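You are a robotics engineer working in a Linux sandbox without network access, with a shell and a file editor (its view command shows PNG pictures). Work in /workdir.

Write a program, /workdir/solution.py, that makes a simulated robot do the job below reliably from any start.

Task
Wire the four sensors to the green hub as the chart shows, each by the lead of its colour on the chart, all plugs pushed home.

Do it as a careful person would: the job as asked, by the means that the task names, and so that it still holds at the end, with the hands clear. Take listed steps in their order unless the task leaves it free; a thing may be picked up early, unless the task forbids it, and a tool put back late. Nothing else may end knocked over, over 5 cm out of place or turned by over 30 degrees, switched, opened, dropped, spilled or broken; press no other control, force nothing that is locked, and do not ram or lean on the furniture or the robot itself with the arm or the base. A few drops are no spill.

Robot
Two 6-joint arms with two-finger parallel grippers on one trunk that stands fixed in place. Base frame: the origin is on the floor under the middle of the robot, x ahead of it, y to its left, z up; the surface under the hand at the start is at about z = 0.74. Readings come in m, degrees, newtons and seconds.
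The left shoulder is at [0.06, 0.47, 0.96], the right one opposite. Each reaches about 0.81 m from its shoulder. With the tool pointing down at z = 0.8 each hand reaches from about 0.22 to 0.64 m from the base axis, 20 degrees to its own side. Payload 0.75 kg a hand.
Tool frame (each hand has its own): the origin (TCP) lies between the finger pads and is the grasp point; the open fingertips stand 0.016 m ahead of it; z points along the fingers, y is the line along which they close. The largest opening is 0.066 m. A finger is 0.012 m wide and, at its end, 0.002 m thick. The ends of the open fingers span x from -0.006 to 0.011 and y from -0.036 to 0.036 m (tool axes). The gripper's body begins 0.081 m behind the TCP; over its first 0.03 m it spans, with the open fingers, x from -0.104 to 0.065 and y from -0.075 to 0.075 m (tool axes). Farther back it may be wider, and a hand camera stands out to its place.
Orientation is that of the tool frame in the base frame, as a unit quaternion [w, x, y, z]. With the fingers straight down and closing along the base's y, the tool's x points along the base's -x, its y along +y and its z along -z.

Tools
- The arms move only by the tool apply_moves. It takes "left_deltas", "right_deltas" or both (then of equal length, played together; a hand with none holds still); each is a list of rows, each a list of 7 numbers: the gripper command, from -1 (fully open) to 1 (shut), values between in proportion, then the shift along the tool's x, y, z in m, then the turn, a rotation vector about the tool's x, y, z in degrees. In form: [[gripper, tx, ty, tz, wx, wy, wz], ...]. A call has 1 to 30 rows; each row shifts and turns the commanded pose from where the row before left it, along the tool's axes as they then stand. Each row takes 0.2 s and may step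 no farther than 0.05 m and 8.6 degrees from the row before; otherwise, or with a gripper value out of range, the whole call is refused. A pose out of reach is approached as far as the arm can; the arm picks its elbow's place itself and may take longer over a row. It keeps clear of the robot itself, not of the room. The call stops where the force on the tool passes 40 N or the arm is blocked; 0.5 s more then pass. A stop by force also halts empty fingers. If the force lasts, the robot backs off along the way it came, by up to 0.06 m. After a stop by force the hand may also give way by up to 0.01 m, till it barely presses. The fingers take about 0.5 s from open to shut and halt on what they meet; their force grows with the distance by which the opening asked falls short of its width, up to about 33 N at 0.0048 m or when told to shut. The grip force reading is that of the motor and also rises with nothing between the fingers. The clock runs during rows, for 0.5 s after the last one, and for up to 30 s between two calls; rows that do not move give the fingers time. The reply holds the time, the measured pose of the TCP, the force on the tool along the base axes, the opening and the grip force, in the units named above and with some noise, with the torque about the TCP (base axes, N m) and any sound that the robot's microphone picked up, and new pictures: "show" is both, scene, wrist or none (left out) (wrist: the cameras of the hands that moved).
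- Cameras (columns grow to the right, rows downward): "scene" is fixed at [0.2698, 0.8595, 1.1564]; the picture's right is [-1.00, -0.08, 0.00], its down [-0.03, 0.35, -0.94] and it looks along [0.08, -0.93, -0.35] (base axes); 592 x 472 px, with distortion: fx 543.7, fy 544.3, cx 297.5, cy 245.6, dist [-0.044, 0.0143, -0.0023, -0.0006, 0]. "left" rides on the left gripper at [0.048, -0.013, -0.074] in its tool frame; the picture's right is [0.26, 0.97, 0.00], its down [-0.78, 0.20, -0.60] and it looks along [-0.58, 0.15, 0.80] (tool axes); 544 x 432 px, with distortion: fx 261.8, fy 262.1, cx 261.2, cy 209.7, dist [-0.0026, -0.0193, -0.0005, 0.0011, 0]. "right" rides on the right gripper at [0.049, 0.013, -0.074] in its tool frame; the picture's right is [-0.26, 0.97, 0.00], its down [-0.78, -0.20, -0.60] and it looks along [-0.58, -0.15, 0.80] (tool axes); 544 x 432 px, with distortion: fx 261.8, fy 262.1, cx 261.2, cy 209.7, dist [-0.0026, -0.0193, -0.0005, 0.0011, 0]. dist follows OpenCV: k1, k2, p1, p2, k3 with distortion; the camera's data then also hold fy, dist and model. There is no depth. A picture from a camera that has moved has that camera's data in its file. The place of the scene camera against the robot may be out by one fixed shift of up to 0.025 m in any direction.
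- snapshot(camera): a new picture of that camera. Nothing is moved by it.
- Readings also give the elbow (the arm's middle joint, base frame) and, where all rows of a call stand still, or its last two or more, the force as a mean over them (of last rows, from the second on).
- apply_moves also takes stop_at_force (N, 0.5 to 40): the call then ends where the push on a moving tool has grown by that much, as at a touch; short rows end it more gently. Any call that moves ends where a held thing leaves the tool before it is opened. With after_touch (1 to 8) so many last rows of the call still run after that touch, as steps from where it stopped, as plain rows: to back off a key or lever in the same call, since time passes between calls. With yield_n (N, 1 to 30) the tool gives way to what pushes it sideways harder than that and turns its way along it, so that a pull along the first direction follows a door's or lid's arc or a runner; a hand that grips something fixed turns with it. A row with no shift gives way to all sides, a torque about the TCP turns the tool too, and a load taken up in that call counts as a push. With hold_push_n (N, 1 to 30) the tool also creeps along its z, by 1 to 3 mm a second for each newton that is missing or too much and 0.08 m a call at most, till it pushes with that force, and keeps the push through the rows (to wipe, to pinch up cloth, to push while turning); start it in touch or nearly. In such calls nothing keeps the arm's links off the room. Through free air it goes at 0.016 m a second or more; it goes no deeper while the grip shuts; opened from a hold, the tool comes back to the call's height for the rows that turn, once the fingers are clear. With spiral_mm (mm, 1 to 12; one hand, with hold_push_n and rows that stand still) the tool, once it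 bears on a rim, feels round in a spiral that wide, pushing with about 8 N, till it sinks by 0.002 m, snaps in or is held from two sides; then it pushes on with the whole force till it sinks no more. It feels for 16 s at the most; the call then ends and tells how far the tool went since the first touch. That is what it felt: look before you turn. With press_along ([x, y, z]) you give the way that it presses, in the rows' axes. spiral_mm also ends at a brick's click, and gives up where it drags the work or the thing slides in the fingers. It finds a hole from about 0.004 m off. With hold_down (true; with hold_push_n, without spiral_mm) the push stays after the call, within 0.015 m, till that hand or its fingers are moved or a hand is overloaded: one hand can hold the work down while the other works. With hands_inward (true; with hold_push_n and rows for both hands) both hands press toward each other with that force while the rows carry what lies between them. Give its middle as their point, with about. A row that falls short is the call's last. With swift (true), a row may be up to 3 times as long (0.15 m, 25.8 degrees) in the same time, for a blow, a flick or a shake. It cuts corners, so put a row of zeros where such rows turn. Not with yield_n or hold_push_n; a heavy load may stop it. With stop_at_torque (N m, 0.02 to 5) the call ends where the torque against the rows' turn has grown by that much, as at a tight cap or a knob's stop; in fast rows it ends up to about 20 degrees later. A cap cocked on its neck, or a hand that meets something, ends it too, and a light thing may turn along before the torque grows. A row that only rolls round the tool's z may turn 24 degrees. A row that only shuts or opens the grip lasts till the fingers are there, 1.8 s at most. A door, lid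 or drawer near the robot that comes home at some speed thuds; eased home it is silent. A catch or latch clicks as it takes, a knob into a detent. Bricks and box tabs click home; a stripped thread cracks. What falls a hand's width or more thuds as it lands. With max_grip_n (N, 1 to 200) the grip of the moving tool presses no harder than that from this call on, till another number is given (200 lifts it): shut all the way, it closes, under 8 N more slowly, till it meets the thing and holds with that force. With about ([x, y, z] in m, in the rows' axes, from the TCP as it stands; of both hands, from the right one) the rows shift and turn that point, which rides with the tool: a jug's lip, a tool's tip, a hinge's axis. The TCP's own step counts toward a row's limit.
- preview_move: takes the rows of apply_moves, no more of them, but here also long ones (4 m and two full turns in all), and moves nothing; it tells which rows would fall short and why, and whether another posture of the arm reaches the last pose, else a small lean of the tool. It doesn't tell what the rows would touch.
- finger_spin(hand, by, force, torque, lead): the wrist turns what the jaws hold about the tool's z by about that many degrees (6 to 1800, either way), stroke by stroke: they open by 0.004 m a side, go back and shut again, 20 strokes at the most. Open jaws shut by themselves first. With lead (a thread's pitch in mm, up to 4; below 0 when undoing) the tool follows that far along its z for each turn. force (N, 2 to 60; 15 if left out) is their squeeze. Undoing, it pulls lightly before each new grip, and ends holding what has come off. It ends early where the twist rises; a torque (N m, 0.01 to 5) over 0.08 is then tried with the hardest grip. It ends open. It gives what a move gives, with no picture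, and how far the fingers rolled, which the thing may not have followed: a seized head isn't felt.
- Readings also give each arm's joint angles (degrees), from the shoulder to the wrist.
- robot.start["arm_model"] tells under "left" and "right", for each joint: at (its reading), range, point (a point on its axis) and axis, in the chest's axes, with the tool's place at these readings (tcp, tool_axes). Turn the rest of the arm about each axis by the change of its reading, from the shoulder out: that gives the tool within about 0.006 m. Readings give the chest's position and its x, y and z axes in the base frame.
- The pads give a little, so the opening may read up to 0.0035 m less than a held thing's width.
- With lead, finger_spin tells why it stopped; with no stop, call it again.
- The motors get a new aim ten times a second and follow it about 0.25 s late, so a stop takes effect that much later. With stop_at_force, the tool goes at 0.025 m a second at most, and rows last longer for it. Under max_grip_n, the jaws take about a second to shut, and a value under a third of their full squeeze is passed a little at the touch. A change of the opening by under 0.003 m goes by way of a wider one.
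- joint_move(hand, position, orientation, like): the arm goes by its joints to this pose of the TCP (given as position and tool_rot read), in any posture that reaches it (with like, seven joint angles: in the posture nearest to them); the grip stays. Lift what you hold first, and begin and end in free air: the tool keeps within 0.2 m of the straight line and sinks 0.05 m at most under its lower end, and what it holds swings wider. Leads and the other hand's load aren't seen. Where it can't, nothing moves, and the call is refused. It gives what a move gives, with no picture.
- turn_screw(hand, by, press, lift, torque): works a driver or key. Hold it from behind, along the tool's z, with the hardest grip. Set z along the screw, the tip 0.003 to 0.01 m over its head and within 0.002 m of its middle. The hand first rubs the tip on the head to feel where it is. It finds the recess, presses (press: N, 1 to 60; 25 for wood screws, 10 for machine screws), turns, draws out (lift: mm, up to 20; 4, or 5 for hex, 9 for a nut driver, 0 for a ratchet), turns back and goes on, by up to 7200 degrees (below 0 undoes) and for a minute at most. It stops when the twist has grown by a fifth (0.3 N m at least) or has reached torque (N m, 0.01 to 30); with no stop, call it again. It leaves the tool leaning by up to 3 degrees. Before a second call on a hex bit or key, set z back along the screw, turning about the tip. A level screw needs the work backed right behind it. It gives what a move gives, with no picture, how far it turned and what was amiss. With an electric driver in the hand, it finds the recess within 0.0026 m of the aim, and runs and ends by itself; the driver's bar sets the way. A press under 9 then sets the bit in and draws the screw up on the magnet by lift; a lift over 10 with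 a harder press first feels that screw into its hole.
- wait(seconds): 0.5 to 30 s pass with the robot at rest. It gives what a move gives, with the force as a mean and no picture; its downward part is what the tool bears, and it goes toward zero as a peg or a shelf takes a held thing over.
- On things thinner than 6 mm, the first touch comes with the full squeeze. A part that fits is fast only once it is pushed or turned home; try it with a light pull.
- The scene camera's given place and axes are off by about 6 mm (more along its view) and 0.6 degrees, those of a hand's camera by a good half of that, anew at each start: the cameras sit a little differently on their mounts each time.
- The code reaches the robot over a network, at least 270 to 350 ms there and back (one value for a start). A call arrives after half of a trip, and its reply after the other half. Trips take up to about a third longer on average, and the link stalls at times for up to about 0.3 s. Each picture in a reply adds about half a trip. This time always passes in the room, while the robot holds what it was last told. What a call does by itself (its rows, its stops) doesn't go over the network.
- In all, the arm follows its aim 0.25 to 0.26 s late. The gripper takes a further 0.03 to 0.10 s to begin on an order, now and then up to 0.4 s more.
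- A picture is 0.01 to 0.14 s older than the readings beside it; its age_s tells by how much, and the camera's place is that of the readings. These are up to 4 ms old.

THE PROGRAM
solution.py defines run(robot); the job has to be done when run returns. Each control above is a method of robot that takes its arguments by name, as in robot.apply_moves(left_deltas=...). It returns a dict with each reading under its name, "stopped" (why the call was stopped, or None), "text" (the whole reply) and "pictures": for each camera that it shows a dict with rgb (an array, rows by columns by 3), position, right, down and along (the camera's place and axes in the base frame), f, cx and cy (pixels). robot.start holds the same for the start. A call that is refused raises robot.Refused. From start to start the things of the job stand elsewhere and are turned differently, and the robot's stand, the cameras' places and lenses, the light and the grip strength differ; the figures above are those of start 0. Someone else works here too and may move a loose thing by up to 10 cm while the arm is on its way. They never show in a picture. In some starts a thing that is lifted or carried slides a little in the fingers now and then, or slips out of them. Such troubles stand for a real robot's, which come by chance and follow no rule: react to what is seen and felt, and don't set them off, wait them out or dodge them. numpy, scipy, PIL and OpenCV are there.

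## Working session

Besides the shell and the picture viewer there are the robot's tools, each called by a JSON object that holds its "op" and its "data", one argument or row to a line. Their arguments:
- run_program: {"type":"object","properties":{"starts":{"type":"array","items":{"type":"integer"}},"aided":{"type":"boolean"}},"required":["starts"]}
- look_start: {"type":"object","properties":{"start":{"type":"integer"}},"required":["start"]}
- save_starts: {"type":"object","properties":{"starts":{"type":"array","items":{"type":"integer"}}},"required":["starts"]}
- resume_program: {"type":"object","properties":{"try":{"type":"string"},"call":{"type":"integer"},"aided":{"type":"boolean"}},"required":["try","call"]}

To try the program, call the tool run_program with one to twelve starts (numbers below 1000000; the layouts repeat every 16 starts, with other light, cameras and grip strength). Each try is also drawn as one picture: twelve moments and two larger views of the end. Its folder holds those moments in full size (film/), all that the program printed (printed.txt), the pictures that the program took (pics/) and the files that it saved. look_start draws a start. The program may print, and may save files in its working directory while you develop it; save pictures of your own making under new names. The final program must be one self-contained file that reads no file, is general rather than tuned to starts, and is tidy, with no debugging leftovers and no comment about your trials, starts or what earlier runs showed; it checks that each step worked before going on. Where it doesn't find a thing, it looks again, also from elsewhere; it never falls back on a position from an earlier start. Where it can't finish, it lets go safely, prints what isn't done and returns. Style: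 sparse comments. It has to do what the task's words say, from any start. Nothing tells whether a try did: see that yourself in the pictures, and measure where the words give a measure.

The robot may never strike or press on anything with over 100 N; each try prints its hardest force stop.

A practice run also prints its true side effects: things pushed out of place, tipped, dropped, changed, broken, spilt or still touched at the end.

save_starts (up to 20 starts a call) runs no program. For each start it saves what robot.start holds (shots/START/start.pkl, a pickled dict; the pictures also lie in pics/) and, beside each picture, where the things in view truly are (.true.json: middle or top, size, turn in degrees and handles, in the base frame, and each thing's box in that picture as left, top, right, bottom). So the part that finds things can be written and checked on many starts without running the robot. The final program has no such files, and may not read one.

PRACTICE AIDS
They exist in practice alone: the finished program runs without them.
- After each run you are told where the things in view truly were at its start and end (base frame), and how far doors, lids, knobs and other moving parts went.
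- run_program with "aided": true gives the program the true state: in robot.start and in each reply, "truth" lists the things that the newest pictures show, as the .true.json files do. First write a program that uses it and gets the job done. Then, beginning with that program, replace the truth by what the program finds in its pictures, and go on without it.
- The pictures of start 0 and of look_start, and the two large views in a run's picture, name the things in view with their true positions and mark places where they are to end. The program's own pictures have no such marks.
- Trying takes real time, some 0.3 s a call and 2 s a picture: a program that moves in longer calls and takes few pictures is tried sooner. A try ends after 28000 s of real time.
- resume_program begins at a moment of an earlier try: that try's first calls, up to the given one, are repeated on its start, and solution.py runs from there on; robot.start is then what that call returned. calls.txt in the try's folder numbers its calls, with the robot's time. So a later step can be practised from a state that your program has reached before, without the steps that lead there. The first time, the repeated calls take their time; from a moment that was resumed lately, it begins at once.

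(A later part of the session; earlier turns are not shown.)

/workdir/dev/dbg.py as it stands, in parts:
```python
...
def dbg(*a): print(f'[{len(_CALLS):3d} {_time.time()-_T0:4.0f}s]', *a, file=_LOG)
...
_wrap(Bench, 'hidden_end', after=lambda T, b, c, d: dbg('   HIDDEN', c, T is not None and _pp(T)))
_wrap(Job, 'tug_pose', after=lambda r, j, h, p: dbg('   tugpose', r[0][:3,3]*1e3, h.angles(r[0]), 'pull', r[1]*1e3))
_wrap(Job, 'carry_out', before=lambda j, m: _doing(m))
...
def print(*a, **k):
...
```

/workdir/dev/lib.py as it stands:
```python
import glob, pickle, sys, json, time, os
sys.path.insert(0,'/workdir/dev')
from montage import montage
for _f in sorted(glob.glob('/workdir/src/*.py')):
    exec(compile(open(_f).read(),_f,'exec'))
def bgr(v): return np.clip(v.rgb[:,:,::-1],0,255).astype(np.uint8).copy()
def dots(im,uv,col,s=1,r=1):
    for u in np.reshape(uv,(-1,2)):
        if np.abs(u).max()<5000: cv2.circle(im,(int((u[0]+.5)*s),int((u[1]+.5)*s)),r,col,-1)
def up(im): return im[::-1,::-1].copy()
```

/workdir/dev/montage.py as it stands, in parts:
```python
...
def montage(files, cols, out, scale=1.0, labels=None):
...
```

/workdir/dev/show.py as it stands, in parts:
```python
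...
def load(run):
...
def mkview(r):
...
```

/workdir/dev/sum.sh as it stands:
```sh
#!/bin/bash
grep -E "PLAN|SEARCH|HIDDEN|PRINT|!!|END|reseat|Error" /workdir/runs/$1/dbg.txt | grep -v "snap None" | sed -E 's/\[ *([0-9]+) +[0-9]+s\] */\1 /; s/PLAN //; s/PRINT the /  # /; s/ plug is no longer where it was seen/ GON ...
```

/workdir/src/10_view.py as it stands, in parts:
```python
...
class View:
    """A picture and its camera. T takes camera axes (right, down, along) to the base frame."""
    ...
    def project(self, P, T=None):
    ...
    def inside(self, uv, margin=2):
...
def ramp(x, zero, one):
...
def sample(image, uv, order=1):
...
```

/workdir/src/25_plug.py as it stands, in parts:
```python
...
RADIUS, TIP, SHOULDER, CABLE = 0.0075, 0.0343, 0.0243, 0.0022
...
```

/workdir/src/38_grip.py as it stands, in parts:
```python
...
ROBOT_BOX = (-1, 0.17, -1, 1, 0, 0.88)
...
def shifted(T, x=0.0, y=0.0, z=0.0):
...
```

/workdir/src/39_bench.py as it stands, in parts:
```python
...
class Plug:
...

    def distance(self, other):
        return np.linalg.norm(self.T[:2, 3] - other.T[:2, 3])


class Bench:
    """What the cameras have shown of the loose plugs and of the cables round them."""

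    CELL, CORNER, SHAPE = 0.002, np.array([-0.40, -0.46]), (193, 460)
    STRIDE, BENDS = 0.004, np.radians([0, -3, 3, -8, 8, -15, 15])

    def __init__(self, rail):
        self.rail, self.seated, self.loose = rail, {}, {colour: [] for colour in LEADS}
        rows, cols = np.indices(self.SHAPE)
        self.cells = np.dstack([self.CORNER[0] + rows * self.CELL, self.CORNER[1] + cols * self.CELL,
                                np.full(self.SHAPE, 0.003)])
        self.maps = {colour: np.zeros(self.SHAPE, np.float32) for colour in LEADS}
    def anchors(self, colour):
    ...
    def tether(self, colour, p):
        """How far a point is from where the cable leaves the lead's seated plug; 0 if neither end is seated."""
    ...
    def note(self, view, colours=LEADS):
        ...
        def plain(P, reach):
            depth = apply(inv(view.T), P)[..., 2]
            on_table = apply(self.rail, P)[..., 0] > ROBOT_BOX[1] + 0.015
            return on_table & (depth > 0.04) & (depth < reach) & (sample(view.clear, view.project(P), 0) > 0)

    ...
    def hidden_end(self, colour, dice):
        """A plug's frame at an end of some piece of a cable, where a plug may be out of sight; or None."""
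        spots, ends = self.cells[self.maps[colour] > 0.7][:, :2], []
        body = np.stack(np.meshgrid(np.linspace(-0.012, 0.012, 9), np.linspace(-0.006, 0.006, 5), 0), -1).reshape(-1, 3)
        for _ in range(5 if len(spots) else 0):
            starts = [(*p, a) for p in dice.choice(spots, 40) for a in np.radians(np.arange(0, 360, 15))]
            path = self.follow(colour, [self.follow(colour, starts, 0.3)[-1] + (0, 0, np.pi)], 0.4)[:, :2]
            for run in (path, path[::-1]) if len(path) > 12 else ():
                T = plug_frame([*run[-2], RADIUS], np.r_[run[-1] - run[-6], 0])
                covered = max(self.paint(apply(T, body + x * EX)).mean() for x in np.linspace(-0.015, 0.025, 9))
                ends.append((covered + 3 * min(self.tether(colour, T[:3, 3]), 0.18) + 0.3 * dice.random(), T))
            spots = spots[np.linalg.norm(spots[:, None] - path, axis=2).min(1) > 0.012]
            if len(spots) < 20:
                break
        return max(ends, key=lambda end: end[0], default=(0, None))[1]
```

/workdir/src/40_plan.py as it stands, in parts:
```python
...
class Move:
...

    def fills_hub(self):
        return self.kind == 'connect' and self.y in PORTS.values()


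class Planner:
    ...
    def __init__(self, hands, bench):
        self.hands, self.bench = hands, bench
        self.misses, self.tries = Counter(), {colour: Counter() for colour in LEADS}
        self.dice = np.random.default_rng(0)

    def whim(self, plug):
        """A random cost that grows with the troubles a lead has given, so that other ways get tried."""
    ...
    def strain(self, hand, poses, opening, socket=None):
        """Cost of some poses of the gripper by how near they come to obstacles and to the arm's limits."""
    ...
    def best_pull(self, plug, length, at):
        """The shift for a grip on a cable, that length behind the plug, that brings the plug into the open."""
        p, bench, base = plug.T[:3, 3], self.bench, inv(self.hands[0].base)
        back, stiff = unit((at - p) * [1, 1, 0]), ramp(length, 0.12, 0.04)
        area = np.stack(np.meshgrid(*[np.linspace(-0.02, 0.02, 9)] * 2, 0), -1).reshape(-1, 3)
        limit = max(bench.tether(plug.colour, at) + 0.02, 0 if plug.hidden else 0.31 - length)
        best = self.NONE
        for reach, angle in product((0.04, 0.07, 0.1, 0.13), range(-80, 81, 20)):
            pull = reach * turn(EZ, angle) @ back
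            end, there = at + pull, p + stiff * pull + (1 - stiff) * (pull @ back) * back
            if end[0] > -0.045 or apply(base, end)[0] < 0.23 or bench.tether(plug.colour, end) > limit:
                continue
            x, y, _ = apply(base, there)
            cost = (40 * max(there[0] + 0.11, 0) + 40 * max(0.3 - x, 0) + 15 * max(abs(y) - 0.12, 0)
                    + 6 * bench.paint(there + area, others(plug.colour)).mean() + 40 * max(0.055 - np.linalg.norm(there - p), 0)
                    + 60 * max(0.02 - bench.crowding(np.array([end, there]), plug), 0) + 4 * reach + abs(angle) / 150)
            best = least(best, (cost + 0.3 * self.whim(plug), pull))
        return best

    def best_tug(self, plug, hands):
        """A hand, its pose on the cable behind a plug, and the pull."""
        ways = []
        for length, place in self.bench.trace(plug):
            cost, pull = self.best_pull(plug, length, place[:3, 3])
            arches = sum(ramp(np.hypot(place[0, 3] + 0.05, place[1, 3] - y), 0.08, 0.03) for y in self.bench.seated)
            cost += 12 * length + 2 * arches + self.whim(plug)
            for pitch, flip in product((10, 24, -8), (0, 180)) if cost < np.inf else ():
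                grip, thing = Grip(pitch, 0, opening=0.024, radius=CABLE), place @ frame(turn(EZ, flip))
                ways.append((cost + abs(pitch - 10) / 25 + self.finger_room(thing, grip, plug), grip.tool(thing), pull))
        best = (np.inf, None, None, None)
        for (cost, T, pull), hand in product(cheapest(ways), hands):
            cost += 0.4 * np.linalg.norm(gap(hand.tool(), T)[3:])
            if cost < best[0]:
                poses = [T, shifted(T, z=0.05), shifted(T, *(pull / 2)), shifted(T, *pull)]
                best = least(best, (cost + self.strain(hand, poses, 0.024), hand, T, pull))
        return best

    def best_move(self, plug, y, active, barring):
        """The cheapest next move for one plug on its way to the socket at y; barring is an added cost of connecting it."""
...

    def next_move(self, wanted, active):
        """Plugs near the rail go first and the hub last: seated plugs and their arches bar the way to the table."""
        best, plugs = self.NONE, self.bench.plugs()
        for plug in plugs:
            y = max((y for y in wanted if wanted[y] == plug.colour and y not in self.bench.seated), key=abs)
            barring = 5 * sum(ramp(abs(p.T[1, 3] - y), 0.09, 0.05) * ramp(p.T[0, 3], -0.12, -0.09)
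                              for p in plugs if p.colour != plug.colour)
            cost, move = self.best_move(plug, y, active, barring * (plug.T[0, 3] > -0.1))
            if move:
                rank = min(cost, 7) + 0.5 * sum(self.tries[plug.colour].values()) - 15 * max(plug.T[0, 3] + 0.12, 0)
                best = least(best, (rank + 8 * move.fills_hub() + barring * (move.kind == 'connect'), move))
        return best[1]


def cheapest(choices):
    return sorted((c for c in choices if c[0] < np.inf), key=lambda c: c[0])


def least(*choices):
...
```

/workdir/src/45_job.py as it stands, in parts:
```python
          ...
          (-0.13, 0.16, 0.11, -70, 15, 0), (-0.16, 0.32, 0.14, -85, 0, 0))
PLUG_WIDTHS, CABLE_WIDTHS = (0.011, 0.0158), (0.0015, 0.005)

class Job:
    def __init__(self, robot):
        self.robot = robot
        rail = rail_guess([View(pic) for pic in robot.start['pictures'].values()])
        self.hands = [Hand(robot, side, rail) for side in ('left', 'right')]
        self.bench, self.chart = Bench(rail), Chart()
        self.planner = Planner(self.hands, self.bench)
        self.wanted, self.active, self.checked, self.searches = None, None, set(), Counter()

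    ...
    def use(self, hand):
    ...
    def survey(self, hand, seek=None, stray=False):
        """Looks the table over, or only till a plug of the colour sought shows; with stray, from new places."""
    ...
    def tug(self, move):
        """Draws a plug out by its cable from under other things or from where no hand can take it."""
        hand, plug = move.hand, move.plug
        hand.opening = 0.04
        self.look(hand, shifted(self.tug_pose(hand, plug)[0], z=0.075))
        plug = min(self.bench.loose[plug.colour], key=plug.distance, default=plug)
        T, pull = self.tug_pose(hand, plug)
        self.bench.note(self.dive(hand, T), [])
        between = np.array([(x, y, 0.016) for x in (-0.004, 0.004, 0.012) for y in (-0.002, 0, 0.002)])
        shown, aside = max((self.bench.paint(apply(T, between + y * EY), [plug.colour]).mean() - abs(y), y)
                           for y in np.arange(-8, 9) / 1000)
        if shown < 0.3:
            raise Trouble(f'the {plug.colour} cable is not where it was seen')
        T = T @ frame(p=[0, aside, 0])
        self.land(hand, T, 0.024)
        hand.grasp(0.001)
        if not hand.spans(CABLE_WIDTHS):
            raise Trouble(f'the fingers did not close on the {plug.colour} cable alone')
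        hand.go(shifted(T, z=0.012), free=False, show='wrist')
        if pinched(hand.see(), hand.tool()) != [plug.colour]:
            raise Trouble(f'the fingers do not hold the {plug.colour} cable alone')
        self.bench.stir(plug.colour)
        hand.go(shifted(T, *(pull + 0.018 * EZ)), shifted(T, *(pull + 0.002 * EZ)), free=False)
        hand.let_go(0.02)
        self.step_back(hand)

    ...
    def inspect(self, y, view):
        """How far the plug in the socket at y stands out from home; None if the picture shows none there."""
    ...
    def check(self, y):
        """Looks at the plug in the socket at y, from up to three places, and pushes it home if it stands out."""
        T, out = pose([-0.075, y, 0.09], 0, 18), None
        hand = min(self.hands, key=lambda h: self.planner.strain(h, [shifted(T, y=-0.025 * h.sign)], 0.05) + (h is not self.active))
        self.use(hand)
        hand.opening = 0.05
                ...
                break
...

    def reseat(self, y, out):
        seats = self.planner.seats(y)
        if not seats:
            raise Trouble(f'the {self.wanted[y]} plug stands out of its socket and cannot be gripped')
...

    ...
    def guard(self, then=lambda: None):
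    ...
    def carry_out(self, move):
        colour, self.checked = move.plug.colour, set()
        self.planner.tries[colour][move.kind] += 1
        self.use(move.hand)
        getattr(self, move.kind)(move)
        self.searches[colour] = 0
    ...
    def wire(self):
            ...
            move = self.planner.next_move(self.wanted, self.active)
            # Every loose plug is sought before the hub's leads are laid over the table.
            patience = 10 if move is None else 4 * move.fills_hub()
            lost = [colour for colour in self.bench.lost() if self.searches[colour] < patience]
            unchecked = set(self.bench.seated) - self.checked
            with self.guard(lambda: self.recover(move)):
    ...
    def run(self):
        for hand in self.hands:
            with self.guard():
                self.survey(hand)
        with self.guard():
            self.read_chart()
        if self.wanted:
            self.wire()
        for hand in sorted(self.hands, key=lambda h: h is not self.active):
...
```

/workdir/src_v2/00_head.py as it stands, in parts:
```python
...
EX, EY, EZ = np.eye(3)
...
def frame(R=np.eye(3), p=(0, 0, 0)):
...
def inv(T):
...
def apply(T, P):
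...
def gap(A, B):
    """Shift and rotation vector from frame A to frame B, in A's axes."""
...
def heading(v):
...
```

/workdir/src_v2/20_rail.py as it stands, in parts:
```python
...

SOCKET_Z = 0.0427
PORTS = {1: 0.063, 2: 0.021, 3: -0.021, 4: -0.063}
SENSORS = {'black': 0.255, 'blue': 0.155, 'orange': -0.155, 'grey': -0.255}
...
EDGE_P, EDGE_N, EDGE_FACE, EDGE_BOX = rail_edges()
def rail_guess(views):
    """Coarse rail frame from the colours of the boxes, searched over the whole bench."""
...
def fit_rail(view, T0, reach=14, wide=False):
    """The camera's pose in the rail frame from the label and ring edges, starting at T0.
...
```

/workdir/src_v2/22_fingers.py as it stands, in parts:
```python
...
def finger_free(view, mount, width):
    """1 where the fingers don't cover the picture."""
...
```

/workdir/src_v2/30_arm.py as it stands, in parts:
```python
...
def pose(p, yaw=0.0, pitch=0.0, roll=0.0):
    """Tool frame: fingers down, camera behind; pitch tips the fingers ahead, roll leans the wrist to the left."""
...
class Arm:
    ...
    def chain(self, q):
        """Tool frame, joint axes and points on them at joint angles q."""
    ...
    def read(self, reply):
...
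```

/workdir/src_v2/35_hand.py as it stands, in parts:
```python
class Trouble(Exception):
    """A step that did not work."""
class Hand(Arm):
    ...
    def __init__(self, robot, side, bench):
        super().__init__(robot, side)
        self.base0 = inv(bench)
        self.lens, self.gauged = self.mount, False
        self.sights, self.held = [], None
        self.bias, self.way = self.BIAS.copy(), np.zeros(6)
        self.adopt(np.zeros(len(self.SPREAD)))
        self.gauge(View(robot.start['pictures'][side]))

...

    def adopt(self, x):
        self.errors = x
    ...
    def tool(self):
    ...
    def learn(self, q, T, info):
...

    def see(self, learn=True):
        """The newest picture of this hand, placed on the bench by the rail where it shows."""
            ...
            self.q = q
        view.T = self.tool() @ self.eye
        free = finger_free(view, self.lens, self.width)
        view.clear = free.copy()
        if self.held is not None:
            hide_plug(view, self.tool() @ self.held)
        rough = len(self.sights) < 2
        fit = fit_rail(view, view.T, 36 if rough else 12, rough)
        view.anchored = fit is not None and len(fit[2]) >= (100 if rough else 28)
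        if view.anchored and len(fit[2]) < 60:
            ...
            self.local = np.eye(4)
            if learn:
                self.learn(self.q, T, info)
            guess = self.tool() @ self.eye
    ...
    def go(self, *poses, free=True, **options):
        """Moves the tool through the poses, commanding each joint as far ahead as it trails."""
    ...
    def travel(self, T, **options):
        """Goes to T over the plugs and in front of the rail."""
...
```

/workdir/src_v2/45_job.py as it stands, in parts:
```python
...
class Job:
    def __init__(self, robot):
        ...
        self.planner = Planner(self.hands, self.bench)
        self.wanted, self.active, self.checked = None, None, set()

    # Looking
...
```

```bash
cd /workdir && python - <<'E'
exec(open('/workdir/dev/show.py').read().split("if __name__")[0])
ims=[]
for run in ('015_start37',):
    V,C=load(run)
    for k in (0,5,6):
        r=V[k]; v=mkview(r); im=bgr(v); dots(im,v.project(EDGE_P[r['edges']]),(0,0,255),r=1)
        raw=View(dict(r['pic'],rgb=cv2.imdecode(r['pic']['rgb'],1)))
        T0=frame(p=[-0.5225,0.06,-0.74])@raw.T
        dots(im,v.project(EDGE_P[::3],T0),(255,255,0),r=0); ims.append(im)
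        print(r['base'][:3,3].round(3), np.degrees(gap(T0,r['T'])[3:]).round(1))
montage(ims,3,'/workdir/out/a.png',0.85,['0','5','6'])
E
dev/sum.sh 015_start37 70 | grep -v "force on" | sed -n 12,34p; echo; dev/sum.sh 015_start36 70 | grep -v SEARCH | head -42
```

```text
[-0.529  0.061 -0.741] [-2.3 -2.1  3. ]
[-0.551  0.107 -0.744] [-3.8  0.6  2. ]
[-0.533  0.092 -0.741] [-1.1 -0.6  1.3]
227 connect l teal -142,125 h47 f0 y155 p18 r0 a0 o28
230   # teal GONE
231 connect r yellow -158,46 h-72 f0 y-155 p18 r0 a0 o28
301   # yellow plug does not go into its socket
306 connect r yellow -162,81 h42 f0 y-155 p26 r0 a8 o24
369   # yellow plug does not go into its socket
374 connect l teal -67,47 h8 f0 y155 p18 r10 a0 o28
377   # teal GONE
378 tug r black -124,-46 h16 f0 y-255 
392 connect r black -145,-61 h21 f0 y-255 p26 r0 a0 o28
464   # black plug does not go into its socket
469 connect l teal -65,51 h11 f0 y155 p18 r10 a8 o28
472   # teal GONE
473 relay r yellow -96,13 h13 f0 y-155 p26 r0 a-4 o28
488 tug r teal -64,40 h39 f0 y155 
500 relay r black -74,-150 h2 f0 y-255 p10 r0 a0 o28
513 connect r yellow -129,79 h-11 f0 y-155 p10 r0 a0 o28
576   # yellow plug does not go into its socket
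581 connect r yellow -149,51 h2 f0 y-155 p10 r0 a0 o28
644   # yellow plug does not go into its socket
649 tug r black -121,-25 h21 f0 y-255 
661 relay r teal -132,18 h23 f0 y155 p2 r0 a0 o28
674 connect r black -187,-3 h51 f0 y-255 p18 r0 a0 o28

22 connect r black -159,-180 h100 f0 y-255 p18 r0 a0 o28
49 connect l pink -239,37 h-74 f0 y255 p18 r0 a0 o28
58   # pink plug does not sit well in the fingers
61 connect l pink -247,35 h-72 f0 y255 p10 r0 a0 o28
88 relay r teal -114,-134 h83 f0 y155 p10 r0 a0 o28
103 relay l yellow -80,117 h-80 f0 y-155 p10 r0 a4 o28
118 tug r teal -19,-125 h83 f0 y155 
126 !! None stopped in row 3 (right hand): the force on the tool passe
126   # right hand was stopped: stopped in row 3 (right hand): the for
129 tug r teal -18,-116 h80 f0 y155 
141 connect r yellow -155,72 h-71 f0 y-155 p10 r-18 a4 o20
167 relay r teal -128,-97 h70 f0 y155 p-12 r0 a0 o28
180 connect l teal -113,-24 h-4 f0 y155 p26 r10 a4 o28
209 tug r yellow -58,165 h61 f0 y63 
223 tug l teal -72,116 h31 f0 y-63 
232   # fingers did not close on the teal cable alone
235 tug r yellow -135,89 h82 f0 y63 
251 connect r pink -195,62 h-97 f0 y21 p10 r0 a0 o28
252   # pink GONE
253 tug l pink -112,31 h-63 f0 y21 
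268 relay l teal -117,169 h67 f0 y-63 p10 r0 a8 o28
281 relay l pink -142,160 h-73 f0 y21 p-12 r0 a-4 o28
295 connect r black -160,110 h120 f0 y-21 p26 r0 a8 o28
324 tug l teal -32,18 h-49 f0 y-63 
333   # fingers did not close on the teal cable alone
336 tug r teal -37,13 h-22 f0 y-63 
340   # teal cable cannot be gripped
341 tug l pink -84,177 h-27 f0 y21 
356 relay l pink -156,176 h-51 f0 y21 p-12 r0 a0 o28
369 tug l teal -37,19 h-34 f0 y-63 
376   # fingers did not close on the teal cable alone
379 relay l teal -36,13 h-25 f0 y-63 p26 r18 a0 o28
380   # teal plug cannot be gripped where it lies now
381 tug l teal -35,16 h-33 f1 y-63 
388   # fingers did not close on the teal cable alone
391 tug l teal -37,13 h-23 f1 y-63 
395   # teal cable is not where it was seen
396 connect r yellow -148,-7 h80 f0 y63 p18 r0 a0 o28
427 tug l teal -39,22 h-18 f1 y-63 
433   # teal cable is not where it was seen
434 tug r teal -38,19 h-13 f1 y-63 
438   # teal cable cannot be gripped
```

View /workdir/out/a.png

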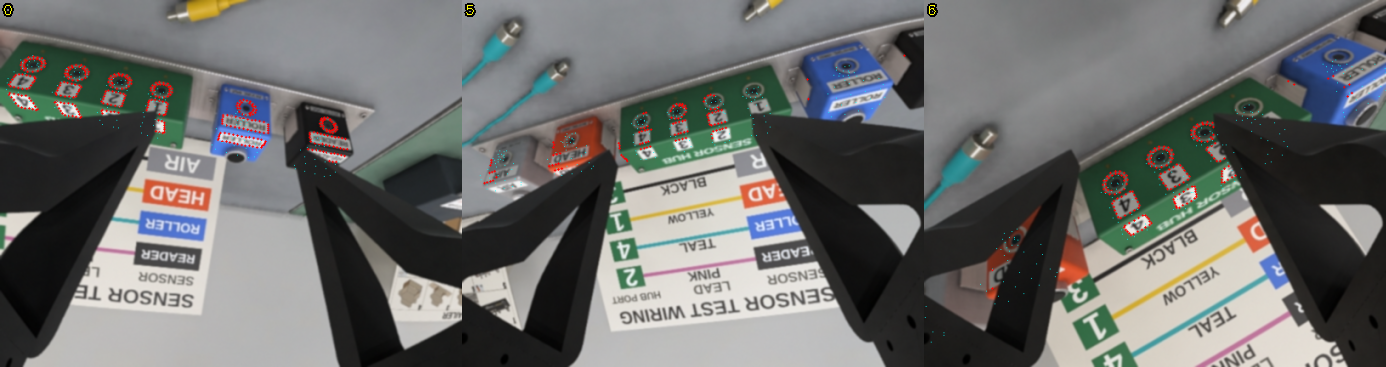

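{"op": "save_starts", "data": {
  "starts": [37,38,39,40,41,42,43,44,45,46,47,48,49,50,51,52]
}}

```text
shots/37: start.pkl, pics/000_scene.true.json, pics/000_right.true.json, pics/000_left.true.json
shots/38: start.pkl, pics/000_scene.true.json, pics/000_right.true.json, pics/000_left.true.json
shots/39: start.pkl, pics/000_scene.true.json, pics/000_right.true.json, pics/000_left.true.json
shots/40: start.pkl, pics/000_scene.true.json, pics/000_right.true.json, pics/000_left.true.json
shots/41: start.pkl, pics/000_scene.true.json, pics/000_right.true.json, pics/000_left.true.json
shots/42: start.pkl, pics/000_scene.true.json, pics/000_right.true.json, pics/000_left.true.json
shots/43: start.pkl, pics/000_scene.true.json, pics/000_right.true.json, pics/000_left.true.json
shots/44: start.pkl, pics/000_scene.true.json, pics/000_right.true.json, pics/000_left.true.json
shots/45: start.pkl, pics/000_scene.true.json, pics/000_right.true.json, pics/000_left.true.json
shots/46: start.pkl, pics/000_scene.true.json, pics/000_right.true.json, pics/000_left.true.json
shots/47: start.pkl, pics/000_scene.true.json, pics/000_right.true.json, pics/000_left.true.json
shots/48: start.pkl, pics/000_scene.true.json, pics/000_right.true.json, pics/000_left.true.json
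shots/49: start.pkl, pics/000_scene.true.json, pics/000_right.true.json, pics/000_left.true.json
shots/50: start.pkl, pics/000_scene.true.json, pics/000_right.true.json, pics/000_left.true.json
shots/51: start.pkl, pics/000_scene.true.json, pics/000_right.true.json, pics/000_left.true.json
shots/52: start.pkl, pics/000_scene.true.json, pics/000_right.true.json, pics/000_left.true.json
```

```bash
cd /workdir && grep -E "tugpose|grasp 0.001" runs/015_start38/dbg.txt | grep -B1 "grasp" | grep -v "^--" | sed -E 's/\[ *([0-9]+) +[0-9]+s\] */\1 /; s/  +/ /g; s/pull.*//' | paste - - | head -12; grep -E "tugpose|grasp 0.001" runs/015_start36/dbg.txt | grep -B1 "grasp" | grep -v "^--" | sed -E 's/\[ *([0-9]+) +[0-9]+s\] */\1 /; s/  +/ /g; s/pull.*//' | paste - - | head -14; python - <<'E'
exec(open('/workdir/dev/show.py').read().split("if __name__")[0])
# brightness profile across the table's near edge
for run in ('015_start34','015_start36','015_start38','014_start27','014_start19','013_start17'):
    V,C=load(run); xs=np.arange(-0.33,-0.22,0.001); out=[]
    for r in V:
        v=mkview(r)
        for y in (-0.1,0,0.1,0.2):
            P=np.c_[xs,0*xs+y,0*xs]; uv=v.project(P)
            if r['edges'] is not None and v.inside(uv).all() and sample(v.clear,uv).min()>0.9 and apply(inv(v.T),P)[:,2].min()>0.05:
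                g=np.diff(sample(v.hi,uv)); out.append(xs[np.argmax(g)])
    print(run,len(out),np.percentile(out,[25,50,75]).round(3) if out else None)
E
```

```text
306 tugpose [-170.2 -60.8 17.6] [61. 10. -0.] 	312 grasp 0.001 w 2.2
410 tugpose [-186.9 128.4 17.6] [14.1 10. -0. ] 	416 grasp 0.001 w 0.8
420 tugpose [-175.8 131.9 17.6] [12.9 10. 0. ] 	426 grasp 0.001 w 0.6
430 tugpose [-187.3 129.2 17.6] [13.9 10. -0. ] 	436 grasp 0.001 w 0.9
440 tugpose [-175.5 131.4 17.6] [12.4 10. -0. ] 	446 grasp 0.001 w 0.9
450 tugpose [-186.9 128.4 17.6] [14.1 10. -0. ] 	456 grasp 0.001 w 0.8
460 tugpose [-175.9 131.5 17.6] [13.6 10. 0. ] 	466 grasp 0.001 w 0.8
470 tugpose [-175.5 131.4 17.6] [12.4 10. -0. ] 	476 grasp 0.001 w 0.9
480 tugpose [-187.6 129. 17.6] [11.4 10. -0. ] 	486 grasp 0.001 w 1.3
490 tugpose [-187.4 129.3 17.6] [11.6 10. 0. ] 	496 grasp 0.001 w 1.2
500 tugpose [-164. 135. 17.6] [13.9 10. -0. ] 	506 grasp 0.001 w 0.5
510 tugpose [-163.7 134.5 17.6] [13.4 10. -0. ] 	516 grasp 0.001 w 0.8
130 tugpose [ -44.2 -186.4 17.6] [56. 10. -0.] 	136 grasp 0.001 w 3.0
212 tugpose [-178.6 11.8 17.6] [42.3 10. -0. ] 	218 grasp 0.001 w 2.7
226 tugpose [-97.1 97.4 17.6] [-143.7 10. -0. ] 	232 grasp 0.001 w 6.1
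240 tugpose [-168. -4.2 17.6] [58.5 10. -0. ] 	246 grasp 0.001 w 3.1
257 tugpose [-158.6 158.8 17.6] [-65.9 10. 0. ] 	263 grasp 0.001 w 3.7
327 tugpose [-70.8 72.9 17.6] [-90.4 10. -0. ] 	333 grasp 0.001 w 0.0
345 tugpose [-127.9 203.8 17.6] [-57.5 10. -0. ] 	351 grasp 0.001 w 2.4
370 tugpose [-68.7 55.7 18.6] [-72.3 24. -0. ] 	376 grasp 0.001 w 0.1
382 tugpose [-67.9 68. 17.6] [-78.4 10. -0. ] 	388 grasp 0.001 w 0.2
015_start34 4 [-0.286 -0.275 -0.265]
015_start36 4 [-0.271 -0.27  -0.262]
015_start38 38 [-0.295 -0.274 -0.272]
014_start27 4 [-0.275 -0.264 -0.25 ]
014_start19 0 None
013_start17 0 None
```

```bash
cd /workdir && python - <<'E'
exec(open('/workdir/dev/lib.py').read())
from multiprocessing import Pool
def one(s):
    st=pickle.load(open(f'shots/{s}/start.pkl','rb')); V={k:View(p) for k,p in st['pictures'].items()}
    out=f'{s} '
    for vs in (list(V.values()),[V['scene']]):
        T=rail_guess(vs); out+=f' {T[0,3]:.3f} {T[1,3]:6.3f} {heading(T[:,0]):5.1f} |'
    return out
with Pool(2) as P: print(*P.map(one,range(37,53)),sep='\n')
E
```

```text
37  0.566 -0.082   1.0 | 0.566 -0.082   1.0 |
38  0.518 -0.022  -1.0 | 0.527 -0.010   0.0 |
39  0.527  0.077   0.0 | 0.533  0.092   0.0 |
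40  0.530  0.026  -1.0 | 0.533  0.008  -1.0 |
41  0.512  0.020   5.0 | 0.548  0.068   2.0 |
42  0.512  0.038  -2.0 | 0.560  0.050  -1.0 |
43  0.536 -0.112   0.0 | 0.536 -0.103   0.0 |
44  0.524 -0.007   1.0 | 0.530 -0.001   1.0 |
45  0.527 -0.007  -3.0 | 0.533 -0.010   0.0 |
46  0.533  0.035   0.0 | 0.536  0.062   1.0 |
47  0.542 -0.025  -4.0 | 0.536  0.002   0.0 |
48  0.539  0.083   0.0 | 0.545  0.077  -1.0 |
49  0.530 -0.067  -2.0 | 0.530 -0.061  -1.0 |
50  0.509  0.092  -7.0 | 0.536  0.065  -1.0 |
51  0.428 -0.073   2.0 | 0.428 -0.010   0.0 |
52  0.527 -0.061  -1.0 | 0.527 -0.058   0.0 |
```

```bash
cd /workdir && python - <<'E'
def sub(p,*pairs):
    s=open(p).read()
    for a,b in zip(pairs[::2],pairs[1::2]):
        assert s.count(a)==1,(p,a,s.count(a)); s=s.replace(a,b)
    open(p,'w').write(s)
def cut(p,a,b,new):
    s=open(p).read(); i=s.index(a); j=s.index(b,i) if b else len(s); open(p,'w').write(s[:i]+new+s[j:])
open('dev/ed.py','w').write('''def sub(p,*pairs):
    s=open(p).read()
    for a,b in zip(pairs[::2],pairs[1::2]):
        assert s.count(a)==1,(p,a,s.count(a)); s=s.replace(a,b)
    open(p,'w').write(s)
def cut(p,a,b,new):
    s=open(p).read(); i=s.index(a); j=s.index(b,i) if b else len(s); open(p,'w').write(s[:i]+new+s[j:])
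''')
sub('src/20_rail.py',"SOCKET_Z = 0.0427\n","SOCKET_Z, TABLE_EDGE = 0.0427, -0.272\n")
sub('src/35_hand.py',"        self.base0 = inv(bench)\n","",
"        self.adopt(np.zeros(len(self.SPREAD)))\n","        self.rebase(inv(bench))\n",
"    def adopt(self, x):",'''    def rebase(self, base):
        self.base0 = base
        self.adopt(np.zeros(len(self.SPREAD)))

    def find_rail(self, view):
        """Places the base by a first close picture, in which one hub port is easily taken for the next."""
        def matches(base):
            fit = fit_rail(view, base @ view.T, 36, True)
            return len(fit[2]) if fit else 0

        view.T = self.chain(self.q)[0] @ self.eye
        guesses = (self.base0, inv(rail_guess([view])))
        self.rebase(max((shifted(base, y=y) for base in guesses for y in (0, -0.042, 0.042)), key=matches))

    def adopt(self, x):''',
'''        view.T = self.tool() @ self.eye
        free = finger_free(view, self.lens, self.width)
        view.clear = free.copy()
''','''        free = finger_free(view, self.lens, self.width)
        view.clear = free.copy()
        if not self.sights:
            self.find_rail(view)
        view.T = self.tool() @ self.eye
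''',
"len(fit[2]) >= (100 if rough else 28)","len(fit[2]) >= (28 if not rough else 100 if self.sights else 170)",
"    def see(self, learn=True):","    def see(self):",
'''            if learn:
                self.learn(self.q, T, info)''',"            self.learn(self.q, T, info)")
sub('src/39_bench.py',
'''            on_table = apply(self.rail, P)[..., 0] > ROBOT_BOX[1] + 0.015''','''            on_table = (P[..., 0] > TABLE_EDGE - 0.008) & (apply(self.rail, P)[..., 0] > ROBOT_BOX[1] + 0.015)''',
"np.array([-0.40, -0.46]), (193, 460)","np.array([-0.30, -0.46]), (143, 460)",
'''    def distance(self, other):''','''    def hangs(self):
        return self.hidden and self.T[0, 3] < TABLE_EDGE + 0.025

    def distance(self, other):''',
'''                ends.append((covered + 3 * min(self.tether(colour, T[:3, 3]), 0.18) + 0.3 * dice.random(), T))''',
'''                likely = max(covered, T[0, 3] < TABLE_EDGE + 0.015) + 3 * min(self.tether(colour, T[:3, 3]), 0.18)
                ends.append((likely + 0.3 * dice.random(), T))''',
"may be out of sight; or None","may be hidden or hang; or None")
P='src/40_plan.py'
sub(P,'''        """The shift for a grip on a cable, that length behind the plug, that brings the plug into the open."""''',
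'''        """The shifts for a grip on a cable, that length behind the plug, that bring the plug into the open."""''',
"if end[0] > -0.045 or apply(base, end)[0] < 0.23 or bench.tether(plug.colour, end) > limit:","if not TABLE_EDGE + 0.03 < end[0] < -0.045 or bench.tether(plug.colour, end) > limit:",
"best = least(best, (cost + 0.3 * self.whim(plug), pull))\n        return best\n",'''best = least(best, (cost + 0.3 * self.whim(plug), [pull + 0.018 * EZ, pull]))
        return best

    def haul(self, plug, at):
        """The shifts that draw a hanging end up over the table's edge and lay the cable down to one side."""
        y, radius = self.bench.anchors(plug.colour)[0], self.bench.tether(plug.colour, at)
        side = -np.sign(y + 0.3 * self.whim(plug) * self.dice.normal())
        end = np.array([-0.05 - 0.35 * radius, y + 0.8 * side * radius, CABLE])
        return 0, [np.array([-0.07, y, SOCKET_Z + 0.75 * radius]) - at, end + 0.03 * EZ - at, end - at]
''',
"            cost, pull = self.best_pull(plug, length, place[:3, 3])\n",
'''            hangs = plug.hangs() and self.bench.anchors(plug.colour)
            cost, pull = self.haul(plug, place[:3, 3]) if hangs else self.best_pull(plug, length, place[:3, 3])
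''',
"                poses = [T, shifted(T, z=0.05), shifted(T, *(pull / 2)), shifted(T, *pull)]\n",
"                poses = [shifted(T, *d) for d in (0 * EZ, 0.05 * EZ, pull[0] / 2, *pull)]\n",
"        self.dice = np.random.default_rng(0)\n","        self.dice, self.last = np.random.default_rng(0), None\n",
'''
    def fills_hub(self):
        return self.kind == 'connect' and self.y in PORTS.values()
''',"")
cut(P,"    def next_move","def cheapest",'''    def twists(self, plug, goes_left):
        """Whether this choice throws a loop into the lead: of two plugs side by side, the left one belongs left."""
        return any(p.colour == plug.colour and 0 < plug.distance(p) < 0.12 and plug.T[:3, 0] @ p.T[:3, 0] > 0.3
                   and (apply(inv(p.T), plug.T[:3, 3])[1] > 0) != goes_left for p in self.bench.plugs())

    def next_move(self, wanted, active):
        """Each lead is first made fast by a short move; the hub is filled last, as its cables bar the way to the table."""
        best, plugs = self.NONE, self.bench.plugs()
        for plug in plugs:
            x, side = plug.T[:2, 3]
            sockets = [y for y in wanted if wanted[y] == plug.colour and y not in self.bench.seated]
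            for y in sockets:
                hub = y in PORTS.values()
                barring = 5 * sum(ramp(abs(p.T[1, 3] - y), 0.09, 0.05) * ramp(p.T[0, 3], -0.11, -0.08)
                                  for p in plugs if p.colour != plug.colour)
                rank = 0.5 * sum(self.tries[plug.colour].values()) - 3 * (self.last == (plug.colour, y))
                if len(sockets) == 2:
                    nearest = min(p.T[0, 3] for p in plugs if p.colour == plug.colour)
                    rank += (25 * (nearest - TABLE_EDGE) - 15 * (x - nearest) + 8 * abs(side - y) + 2 * hub
                             + 5 * self.twists(plug, y == max(sockets)))
                else:
                    rank += 8 - 15 * max(x + 0.12, 0)
                if rank < best[0]:
                    cost, move = self.best_move(plug, y, active, barring * (x > -0.1))
                    if move and move.kind == 'connect':
                        rank += barring + 8 * (hub and len(sockets) == 1)
                    best = least(best, (rank + (min(cost, 7) if move else np.inf), move))
        return best[1]


''')
P='src/45_job.py'
sub(P,"(0.0015, 0.005)","(0.0004, 0.005)",
"PLUG_WIDTHS, CABLE_WIDTHS","# Yaw, pitch and roll of the hand for a steep look at a seated plug.\nCLOSE_LOOKS = ((-60, 15, 0), (0, 8, 18), (-35, 12, 8))\nPLUG_WIDTHS, CABLE_WIDTHS",
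"self.wanted, self.active, self.checked, self.searches = None, None, set(), Counter()","self.wanted, self.active, self.checked = None, None, set()\n        self.searches, self.reseats = Counter(), Counter()",
"        hand.go(shifted(T, *(pull + 0.018 * EZ)), shifted(T, *(pull + 0.002 * EZ)), free=False)","        hand.go(*(shifted(T, *(d + 0.002 * EZ)) for d in pull), free=False)",
"        self.planner.tries[colour][move.kind] += 1\n","        self.planner.tries[colour][move.kind] += 1\n        self.planner.last = colour, move.y\n",
'''            # Every loose plug is sought before the hub's leads are laid over the table.
            patience = 10 if move is None else 4 * move.fills_hub()
            lost = [colour for colour in self.bench.lost() if self.searches[colour] < patience]
''','''            lost = [colour for colour in self.bench.lost() if self.searches[colour] < (2 if move else 10)]
''',
'''        for hand in self.hands:
            with self.guard():
                self.survey(hand)
''','''        for hand in self.hands:
            if self.active:
                hand.rebase(self.active.base)
            with self.guard():
                self.survey(hand)
        self.bench.rail = inv(self.active.base)
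''',
"    def reseat(self, y, out):\n","    def reseat(self, y, out):\n        self.reseats[y] += 1\n")
cut(P,"        T, out = pose([-0.075, y, 0.09], 0, 18), None","    def reseat",'''        out = None
        for yaw, pitch, roll in CLOSE_LOOKS:
            poses = {hand: pose([-0.035, y, 0.09], hand.sign * yaw, pitch, hand.sign * roll) for hand in self.hands}
            cost, hand = least(*((self.planner.strain(h, [T], 0.06) + 2 * (h is not self.active), h) for h, T in poses.items()))
            if out is None and cost < np.inf:
                self.use(hand)
                hand.opening = 0.06
                hand.travel(poses[hand], show='wrist')
                view = hand.see()
                out = self.inspect(y, view) if view.anchored else None
        if out is None:
            del self.bench.seated[y]
            raise Trouble(f'the {self.wanted[y]} plug is not in its socket')
        if out > min(0.0005 + 0.0007 * self.reseats[y], 0.002):
            self.reseat(y, out)
        else:
            self.checked.add(y)

''')
sub('dev/dbg.py',"r[1]*1e3))","np.round(r[1][-1]*1e3)))")
E
cat > dev/first.py <<'E'
"""first-fit benchmark with perturbed guesses"""
exec(open('/workdir/dev/show.py').read().split("if __name__")[0])
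from multiprocessing import Pool
def one(run):
    V,C=load(run); out=[]; rng=np.random.default_rng(1)
    for side in ('left','right'):
        r=next(r for r in V if r['side']==side); v=mkview(r); true=[x for x in V if x['side']=='left'][-1]['base']
        v.T=View(dict(r['pic'],rgb=cv2.imdecode(r['pic']['rgb'],1))).T; G=inv(rail_guess([v])); res=[]
        for y in (0,-0.042,0.042):
            f=fit_rail(v,shifted(G,y=y)@v.T,36,True); res.append((len(f[2]),round((f[0][1,3]-r['T'][1,3])*1e3)) if f else None)
        out.append(f'{((G-true)[:2,3]*1e3).round()} {res}')
    return run[4:]+' '+' | '.join(out)
with Pool(2) as P: print(*P.map(one,[os.path.basename(d) for d in sorted(glob.glob('/workdir/runs/01[2-5]*'))[::2]+['015_start37']]),sep='\n')
E
python dev/first.py
```

```text
start17 [31. -1.] [(314, 0), (307, 0), (158, 48)] | [ 11. -92.] [(308, -24), (177, -86), (251, -35)]
start19 [16. 19.] [(387, 0), (386, 0), (213, 43)] | [-18.  39.] [(265, -1), (269, -1), (200, 47)]
start21 [21. 48.] [(360, 2), (348, 1), (185, 52)] | [ 9. -3.] [(489, -23), (491, -23), (224, 24)]
start17 [31.  2.] [(318, 0), (309, -1), (164, 44)] | [ 10. -89.] [(365, -19), (182, -82), (307, -22)]
start27 [ 14. -21.] [(325, 0), (327, -1), (141, 42)] | [13. -9.] [(367, 0), (207, -49), (355, 0)]
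start19 [16. 14.] [(395, 0), (394, 0), (213, 43)] | [-18.  34.] [(278, 0), (284, 0), (202, 47)]
start34 [-15.  -4.] [(456, 0), (443, 0), (209, 43)] | [ 14. -78.] [(311, 0), (164, -46), (112, 32)]
start37 [19. 64.] [(401, 0), (328, 1), (207, 43)] | [12. 32.] [(433, -37), (445, -38), (217, 9)]
start37 [19. 64.] [(401, 0), (328, 1), (207, 43)] | [12. 32.] [(433, -37), (445, -38), (217, 9)]
```

```bash
cd /workdir && ls && ls src dev runs && wc -l src/*.py && cat dev/build.sh && cat dev/dbg.py
```

```text
dev
out
pics
runs
shots
solution.py
src
src_v1
src_v2
start0
dev:
G.pkl
base.py
bench_det.py
build.sh
cal3.py
cal4.py
calib.py
calib2.py
cam.py
dbg.py
ed.py
exp.py
first.py
half.py
insp.py
kin.py
lag.py
lib.py
montage.py
p_chart.py
rec.py
replay.py
seg.sh
show.py
show2.py
sum.sh

runs:
002_start0
003_start0
004_start0
005_start0
005_start1
005_start12
006_start0
007_start0
008_start0
009_start0
010_start11
010_start15
010_start3
011_start0
012_start17
012_start18
012_start19
012_start20
012_start21
012_start22
013_start17
013_start19
013_start27
013_start31
014_start19
014_start27
015_start34
015_start36
015_start37
015_start38

src:
00_head.py
10_view.py
20_rail.py
22_fingers.py
25_plug.py
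27_chart.py
30_arm.py
35_hand.py
38_grip.py
39_bench.py
40_plan.py
45_job.py
   60 src/00_head.py
   86 src/10_view.py
  146 src/20_rail.py
   50 src/22_fingers.py
  158 src/25_plug.py
  106 src/27_chart.py
   96 src/30_arm.py
  192 src/35_hand.py
   67 src/38_grip.py
  153 src/39_bench.py
  199 src/40_plan.py
  396 src/45_job.py
 1709 total
#!/bin/bash
cd /workdir; cat src/*.py "$@" > solution.py


# ---- development hooks
import pickle as _pickle, time as _time, traceback as _tb
np.set_printoptions(precision=1, suppress=True, linewidth=190)
_LOG = open('dbg.txt', 'w', buffering=1); _VIEWS = []; _CALLS = []; _T0 = _time.time()
def dbg(*a): print(f'[{len(_CALLS):3d} {_time.time()-_T0:4.0f}s]', *a, file=_LOG)
class Recorder:
    def __init__(s, robot): s.robot, s.start, s.Refused = robot, robot.start, robot.Refused
    def __getattr__(s, name):
        f = getattr(s.robot, name)
        def call(**kw):
            r = f(**kw); _CALLS.append((name, kw, {k: v for k, v in r.items() if k != 'pictures'}))
            if r.get('heard') or r.get('stopped'): dbg('   !!', r.get('heard'), r.get('stopped'))
            return r
        return call
def _wrap(cls, name, before=None, after=None):
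    f = getattr(cls, name)
    def g(self, *a, **k):
        if before: before(self, *a, **k)
        r = f(self, *a, **k)
        if after: after(r, self, *a, **k)
        return r
    setattr(cls, name, g)
def _pp(T): return f'{T[:3,3]*1e3} h{heading(T[:,0]):.0f} el{np.degrees(T[2,0]):.0f}'
def _seen(v, h, *a, **k):
    pic = dict(h.reply['pictures'][h.side]); pic['rgb'] = cv2.imencode('.png', np.asarray(pic['rgb'], np.uint8))[1]
    v.no = len(_VIEWS)
    _VIEWS.append(dict(pic=pic, T=v.T, eye=h.eye, lens=h.lens, width=h.width, truth=h.reply.get('truth'), q=h.q, side=h.side, held=h.held, base=h.base, tool=h.tool(), call=len(_CALLS), edges=v.edges if v.anchored else None))
    dbg(f'   view {v.no} {h.side} edges', v.anchored and len(v.edges), 'corr', (v.T[:3,3] - (inv(h.local) @ v.T)[:3,3]) * 1e3)
_wrap(Hand, 'see', after=_seen)
def _went(r, h, *P, **k):
    T = P[-1]; dbg('   go', T[:3,3]*1e3, h.angles(T), 'err', (h.tool()[:3,3]-T[:3,3])*1e3, np.degrees(gap(T, h.tool())[3:]), 'F', h.force, 'w', round(h.width*1e3,1))
_wrap(Hand, 'go', after=_went)
def _pressed(r, h, T, F, pt, **k):
    dbg('   press', round(F[0],1), 'tip', (apply(h.tool() @ h.held, TIP*EX) - pt)*1e3, 'F', h.force)
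_wrap(Hand, 'press', after=_pressed)
def _noted(r, b, v, colours=LEADS):
    dbg('      plugs', '; '.join(f'{c[0]}{"*" if p.view is v else ""} {p.T[0,3]*1e3:.0f},{p.T[1,3]*1e3:.0f} h{heading(p.T[:,0]):.0f} t{p.trust:.1f}' for c in colours for p in b.loose[c]))
_wrap(Bench, 'note', after=_noted)
def _doing(m):
    g = m and m.grip
    dbg('PLAN', m and f"{m.kind} {m.hand.side[0]} {m.plug.colour} {m.plug.T[0,3]*1e3:.0f},{m.plug.T[1,3]*1e3:.0f} h{heading(m.plug.T[:,0]):.0f} f{m.plug.fails}{'H' * m.plug.hidden} y{m.y*1e3:.0f}", f'p{g.pitch} r{g.roll} a{g.along*1e3:.0f} o{g.opening*1e3:.0f}' if g else '')
_wrap(Hand, 'grasp', after=lambda r, h, *a, **k: dbg('   grasp', a[0], 'w', round(h.width*1e3,1)))
def _refitted(r, j, h, v, colour, *a, **k):
    T = h.tool() @ h.held; _VIEWS[v.no]['fit'] = (colour, T)
    dbg('      held', h.held[:3,3]*1e3, f'pitch {np.degrees(np.arctan2(h.held[2,0], -h.held[0,0])):.1f}', 'tip', apply(T, TIP*EX)*1e3 - [0,0,SOCKET_Z*1e3], f'h{heading(T[:,0]):.1f} el{np.degrees(T[2,0]):.1f}')
_wrap(Job, 'refit', after=_refitted)
_wrap(Job, 'inspect', after=lambda r, j, y, v: dbg('   INSPECT', y, r and round(r*1e3,1)))
_wrap(Job, 'search', before=lambda j, c: dbg('SEARCH', c, j.searches[c]))
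_wrap(Bench, 'hidden_end', after=lambda T, b, c, d: dbg('   HIDDEN', c, T is not None and _pp(T)))
_wrap(Job, 'tug_pose', after=lambda r, j, h, p: dbg('   tugpose', r[0][:3,3]*1e3, h.angles(r[0]), 'pull', np.round(r[1][-1]*1e3)))
_wrap(Job, 'carry_out', before=lambda j, m: _doing(m))
for _n in ('reseat', 'pick', 'lay', 'recover', 'survey', 'push', 'read_chart'):
    _wrap(Job, _n, before=lambda *a, _n=_n, **k: dbg(' ' + _n))
_print = print
def print(*a, **k):
    _print(*a, **k)
    if 'file' not in k: dbg('PRINT', *a)
_run = run
def run(robot):
    try: _run(Recorder(robot))
    except Exception: dbg(_tb.format_exc()); raise
    finally:
        dbg('END'); _pickle.dump((_VIEWS, _CALLS), open('views.pkl', 'wb'))
```

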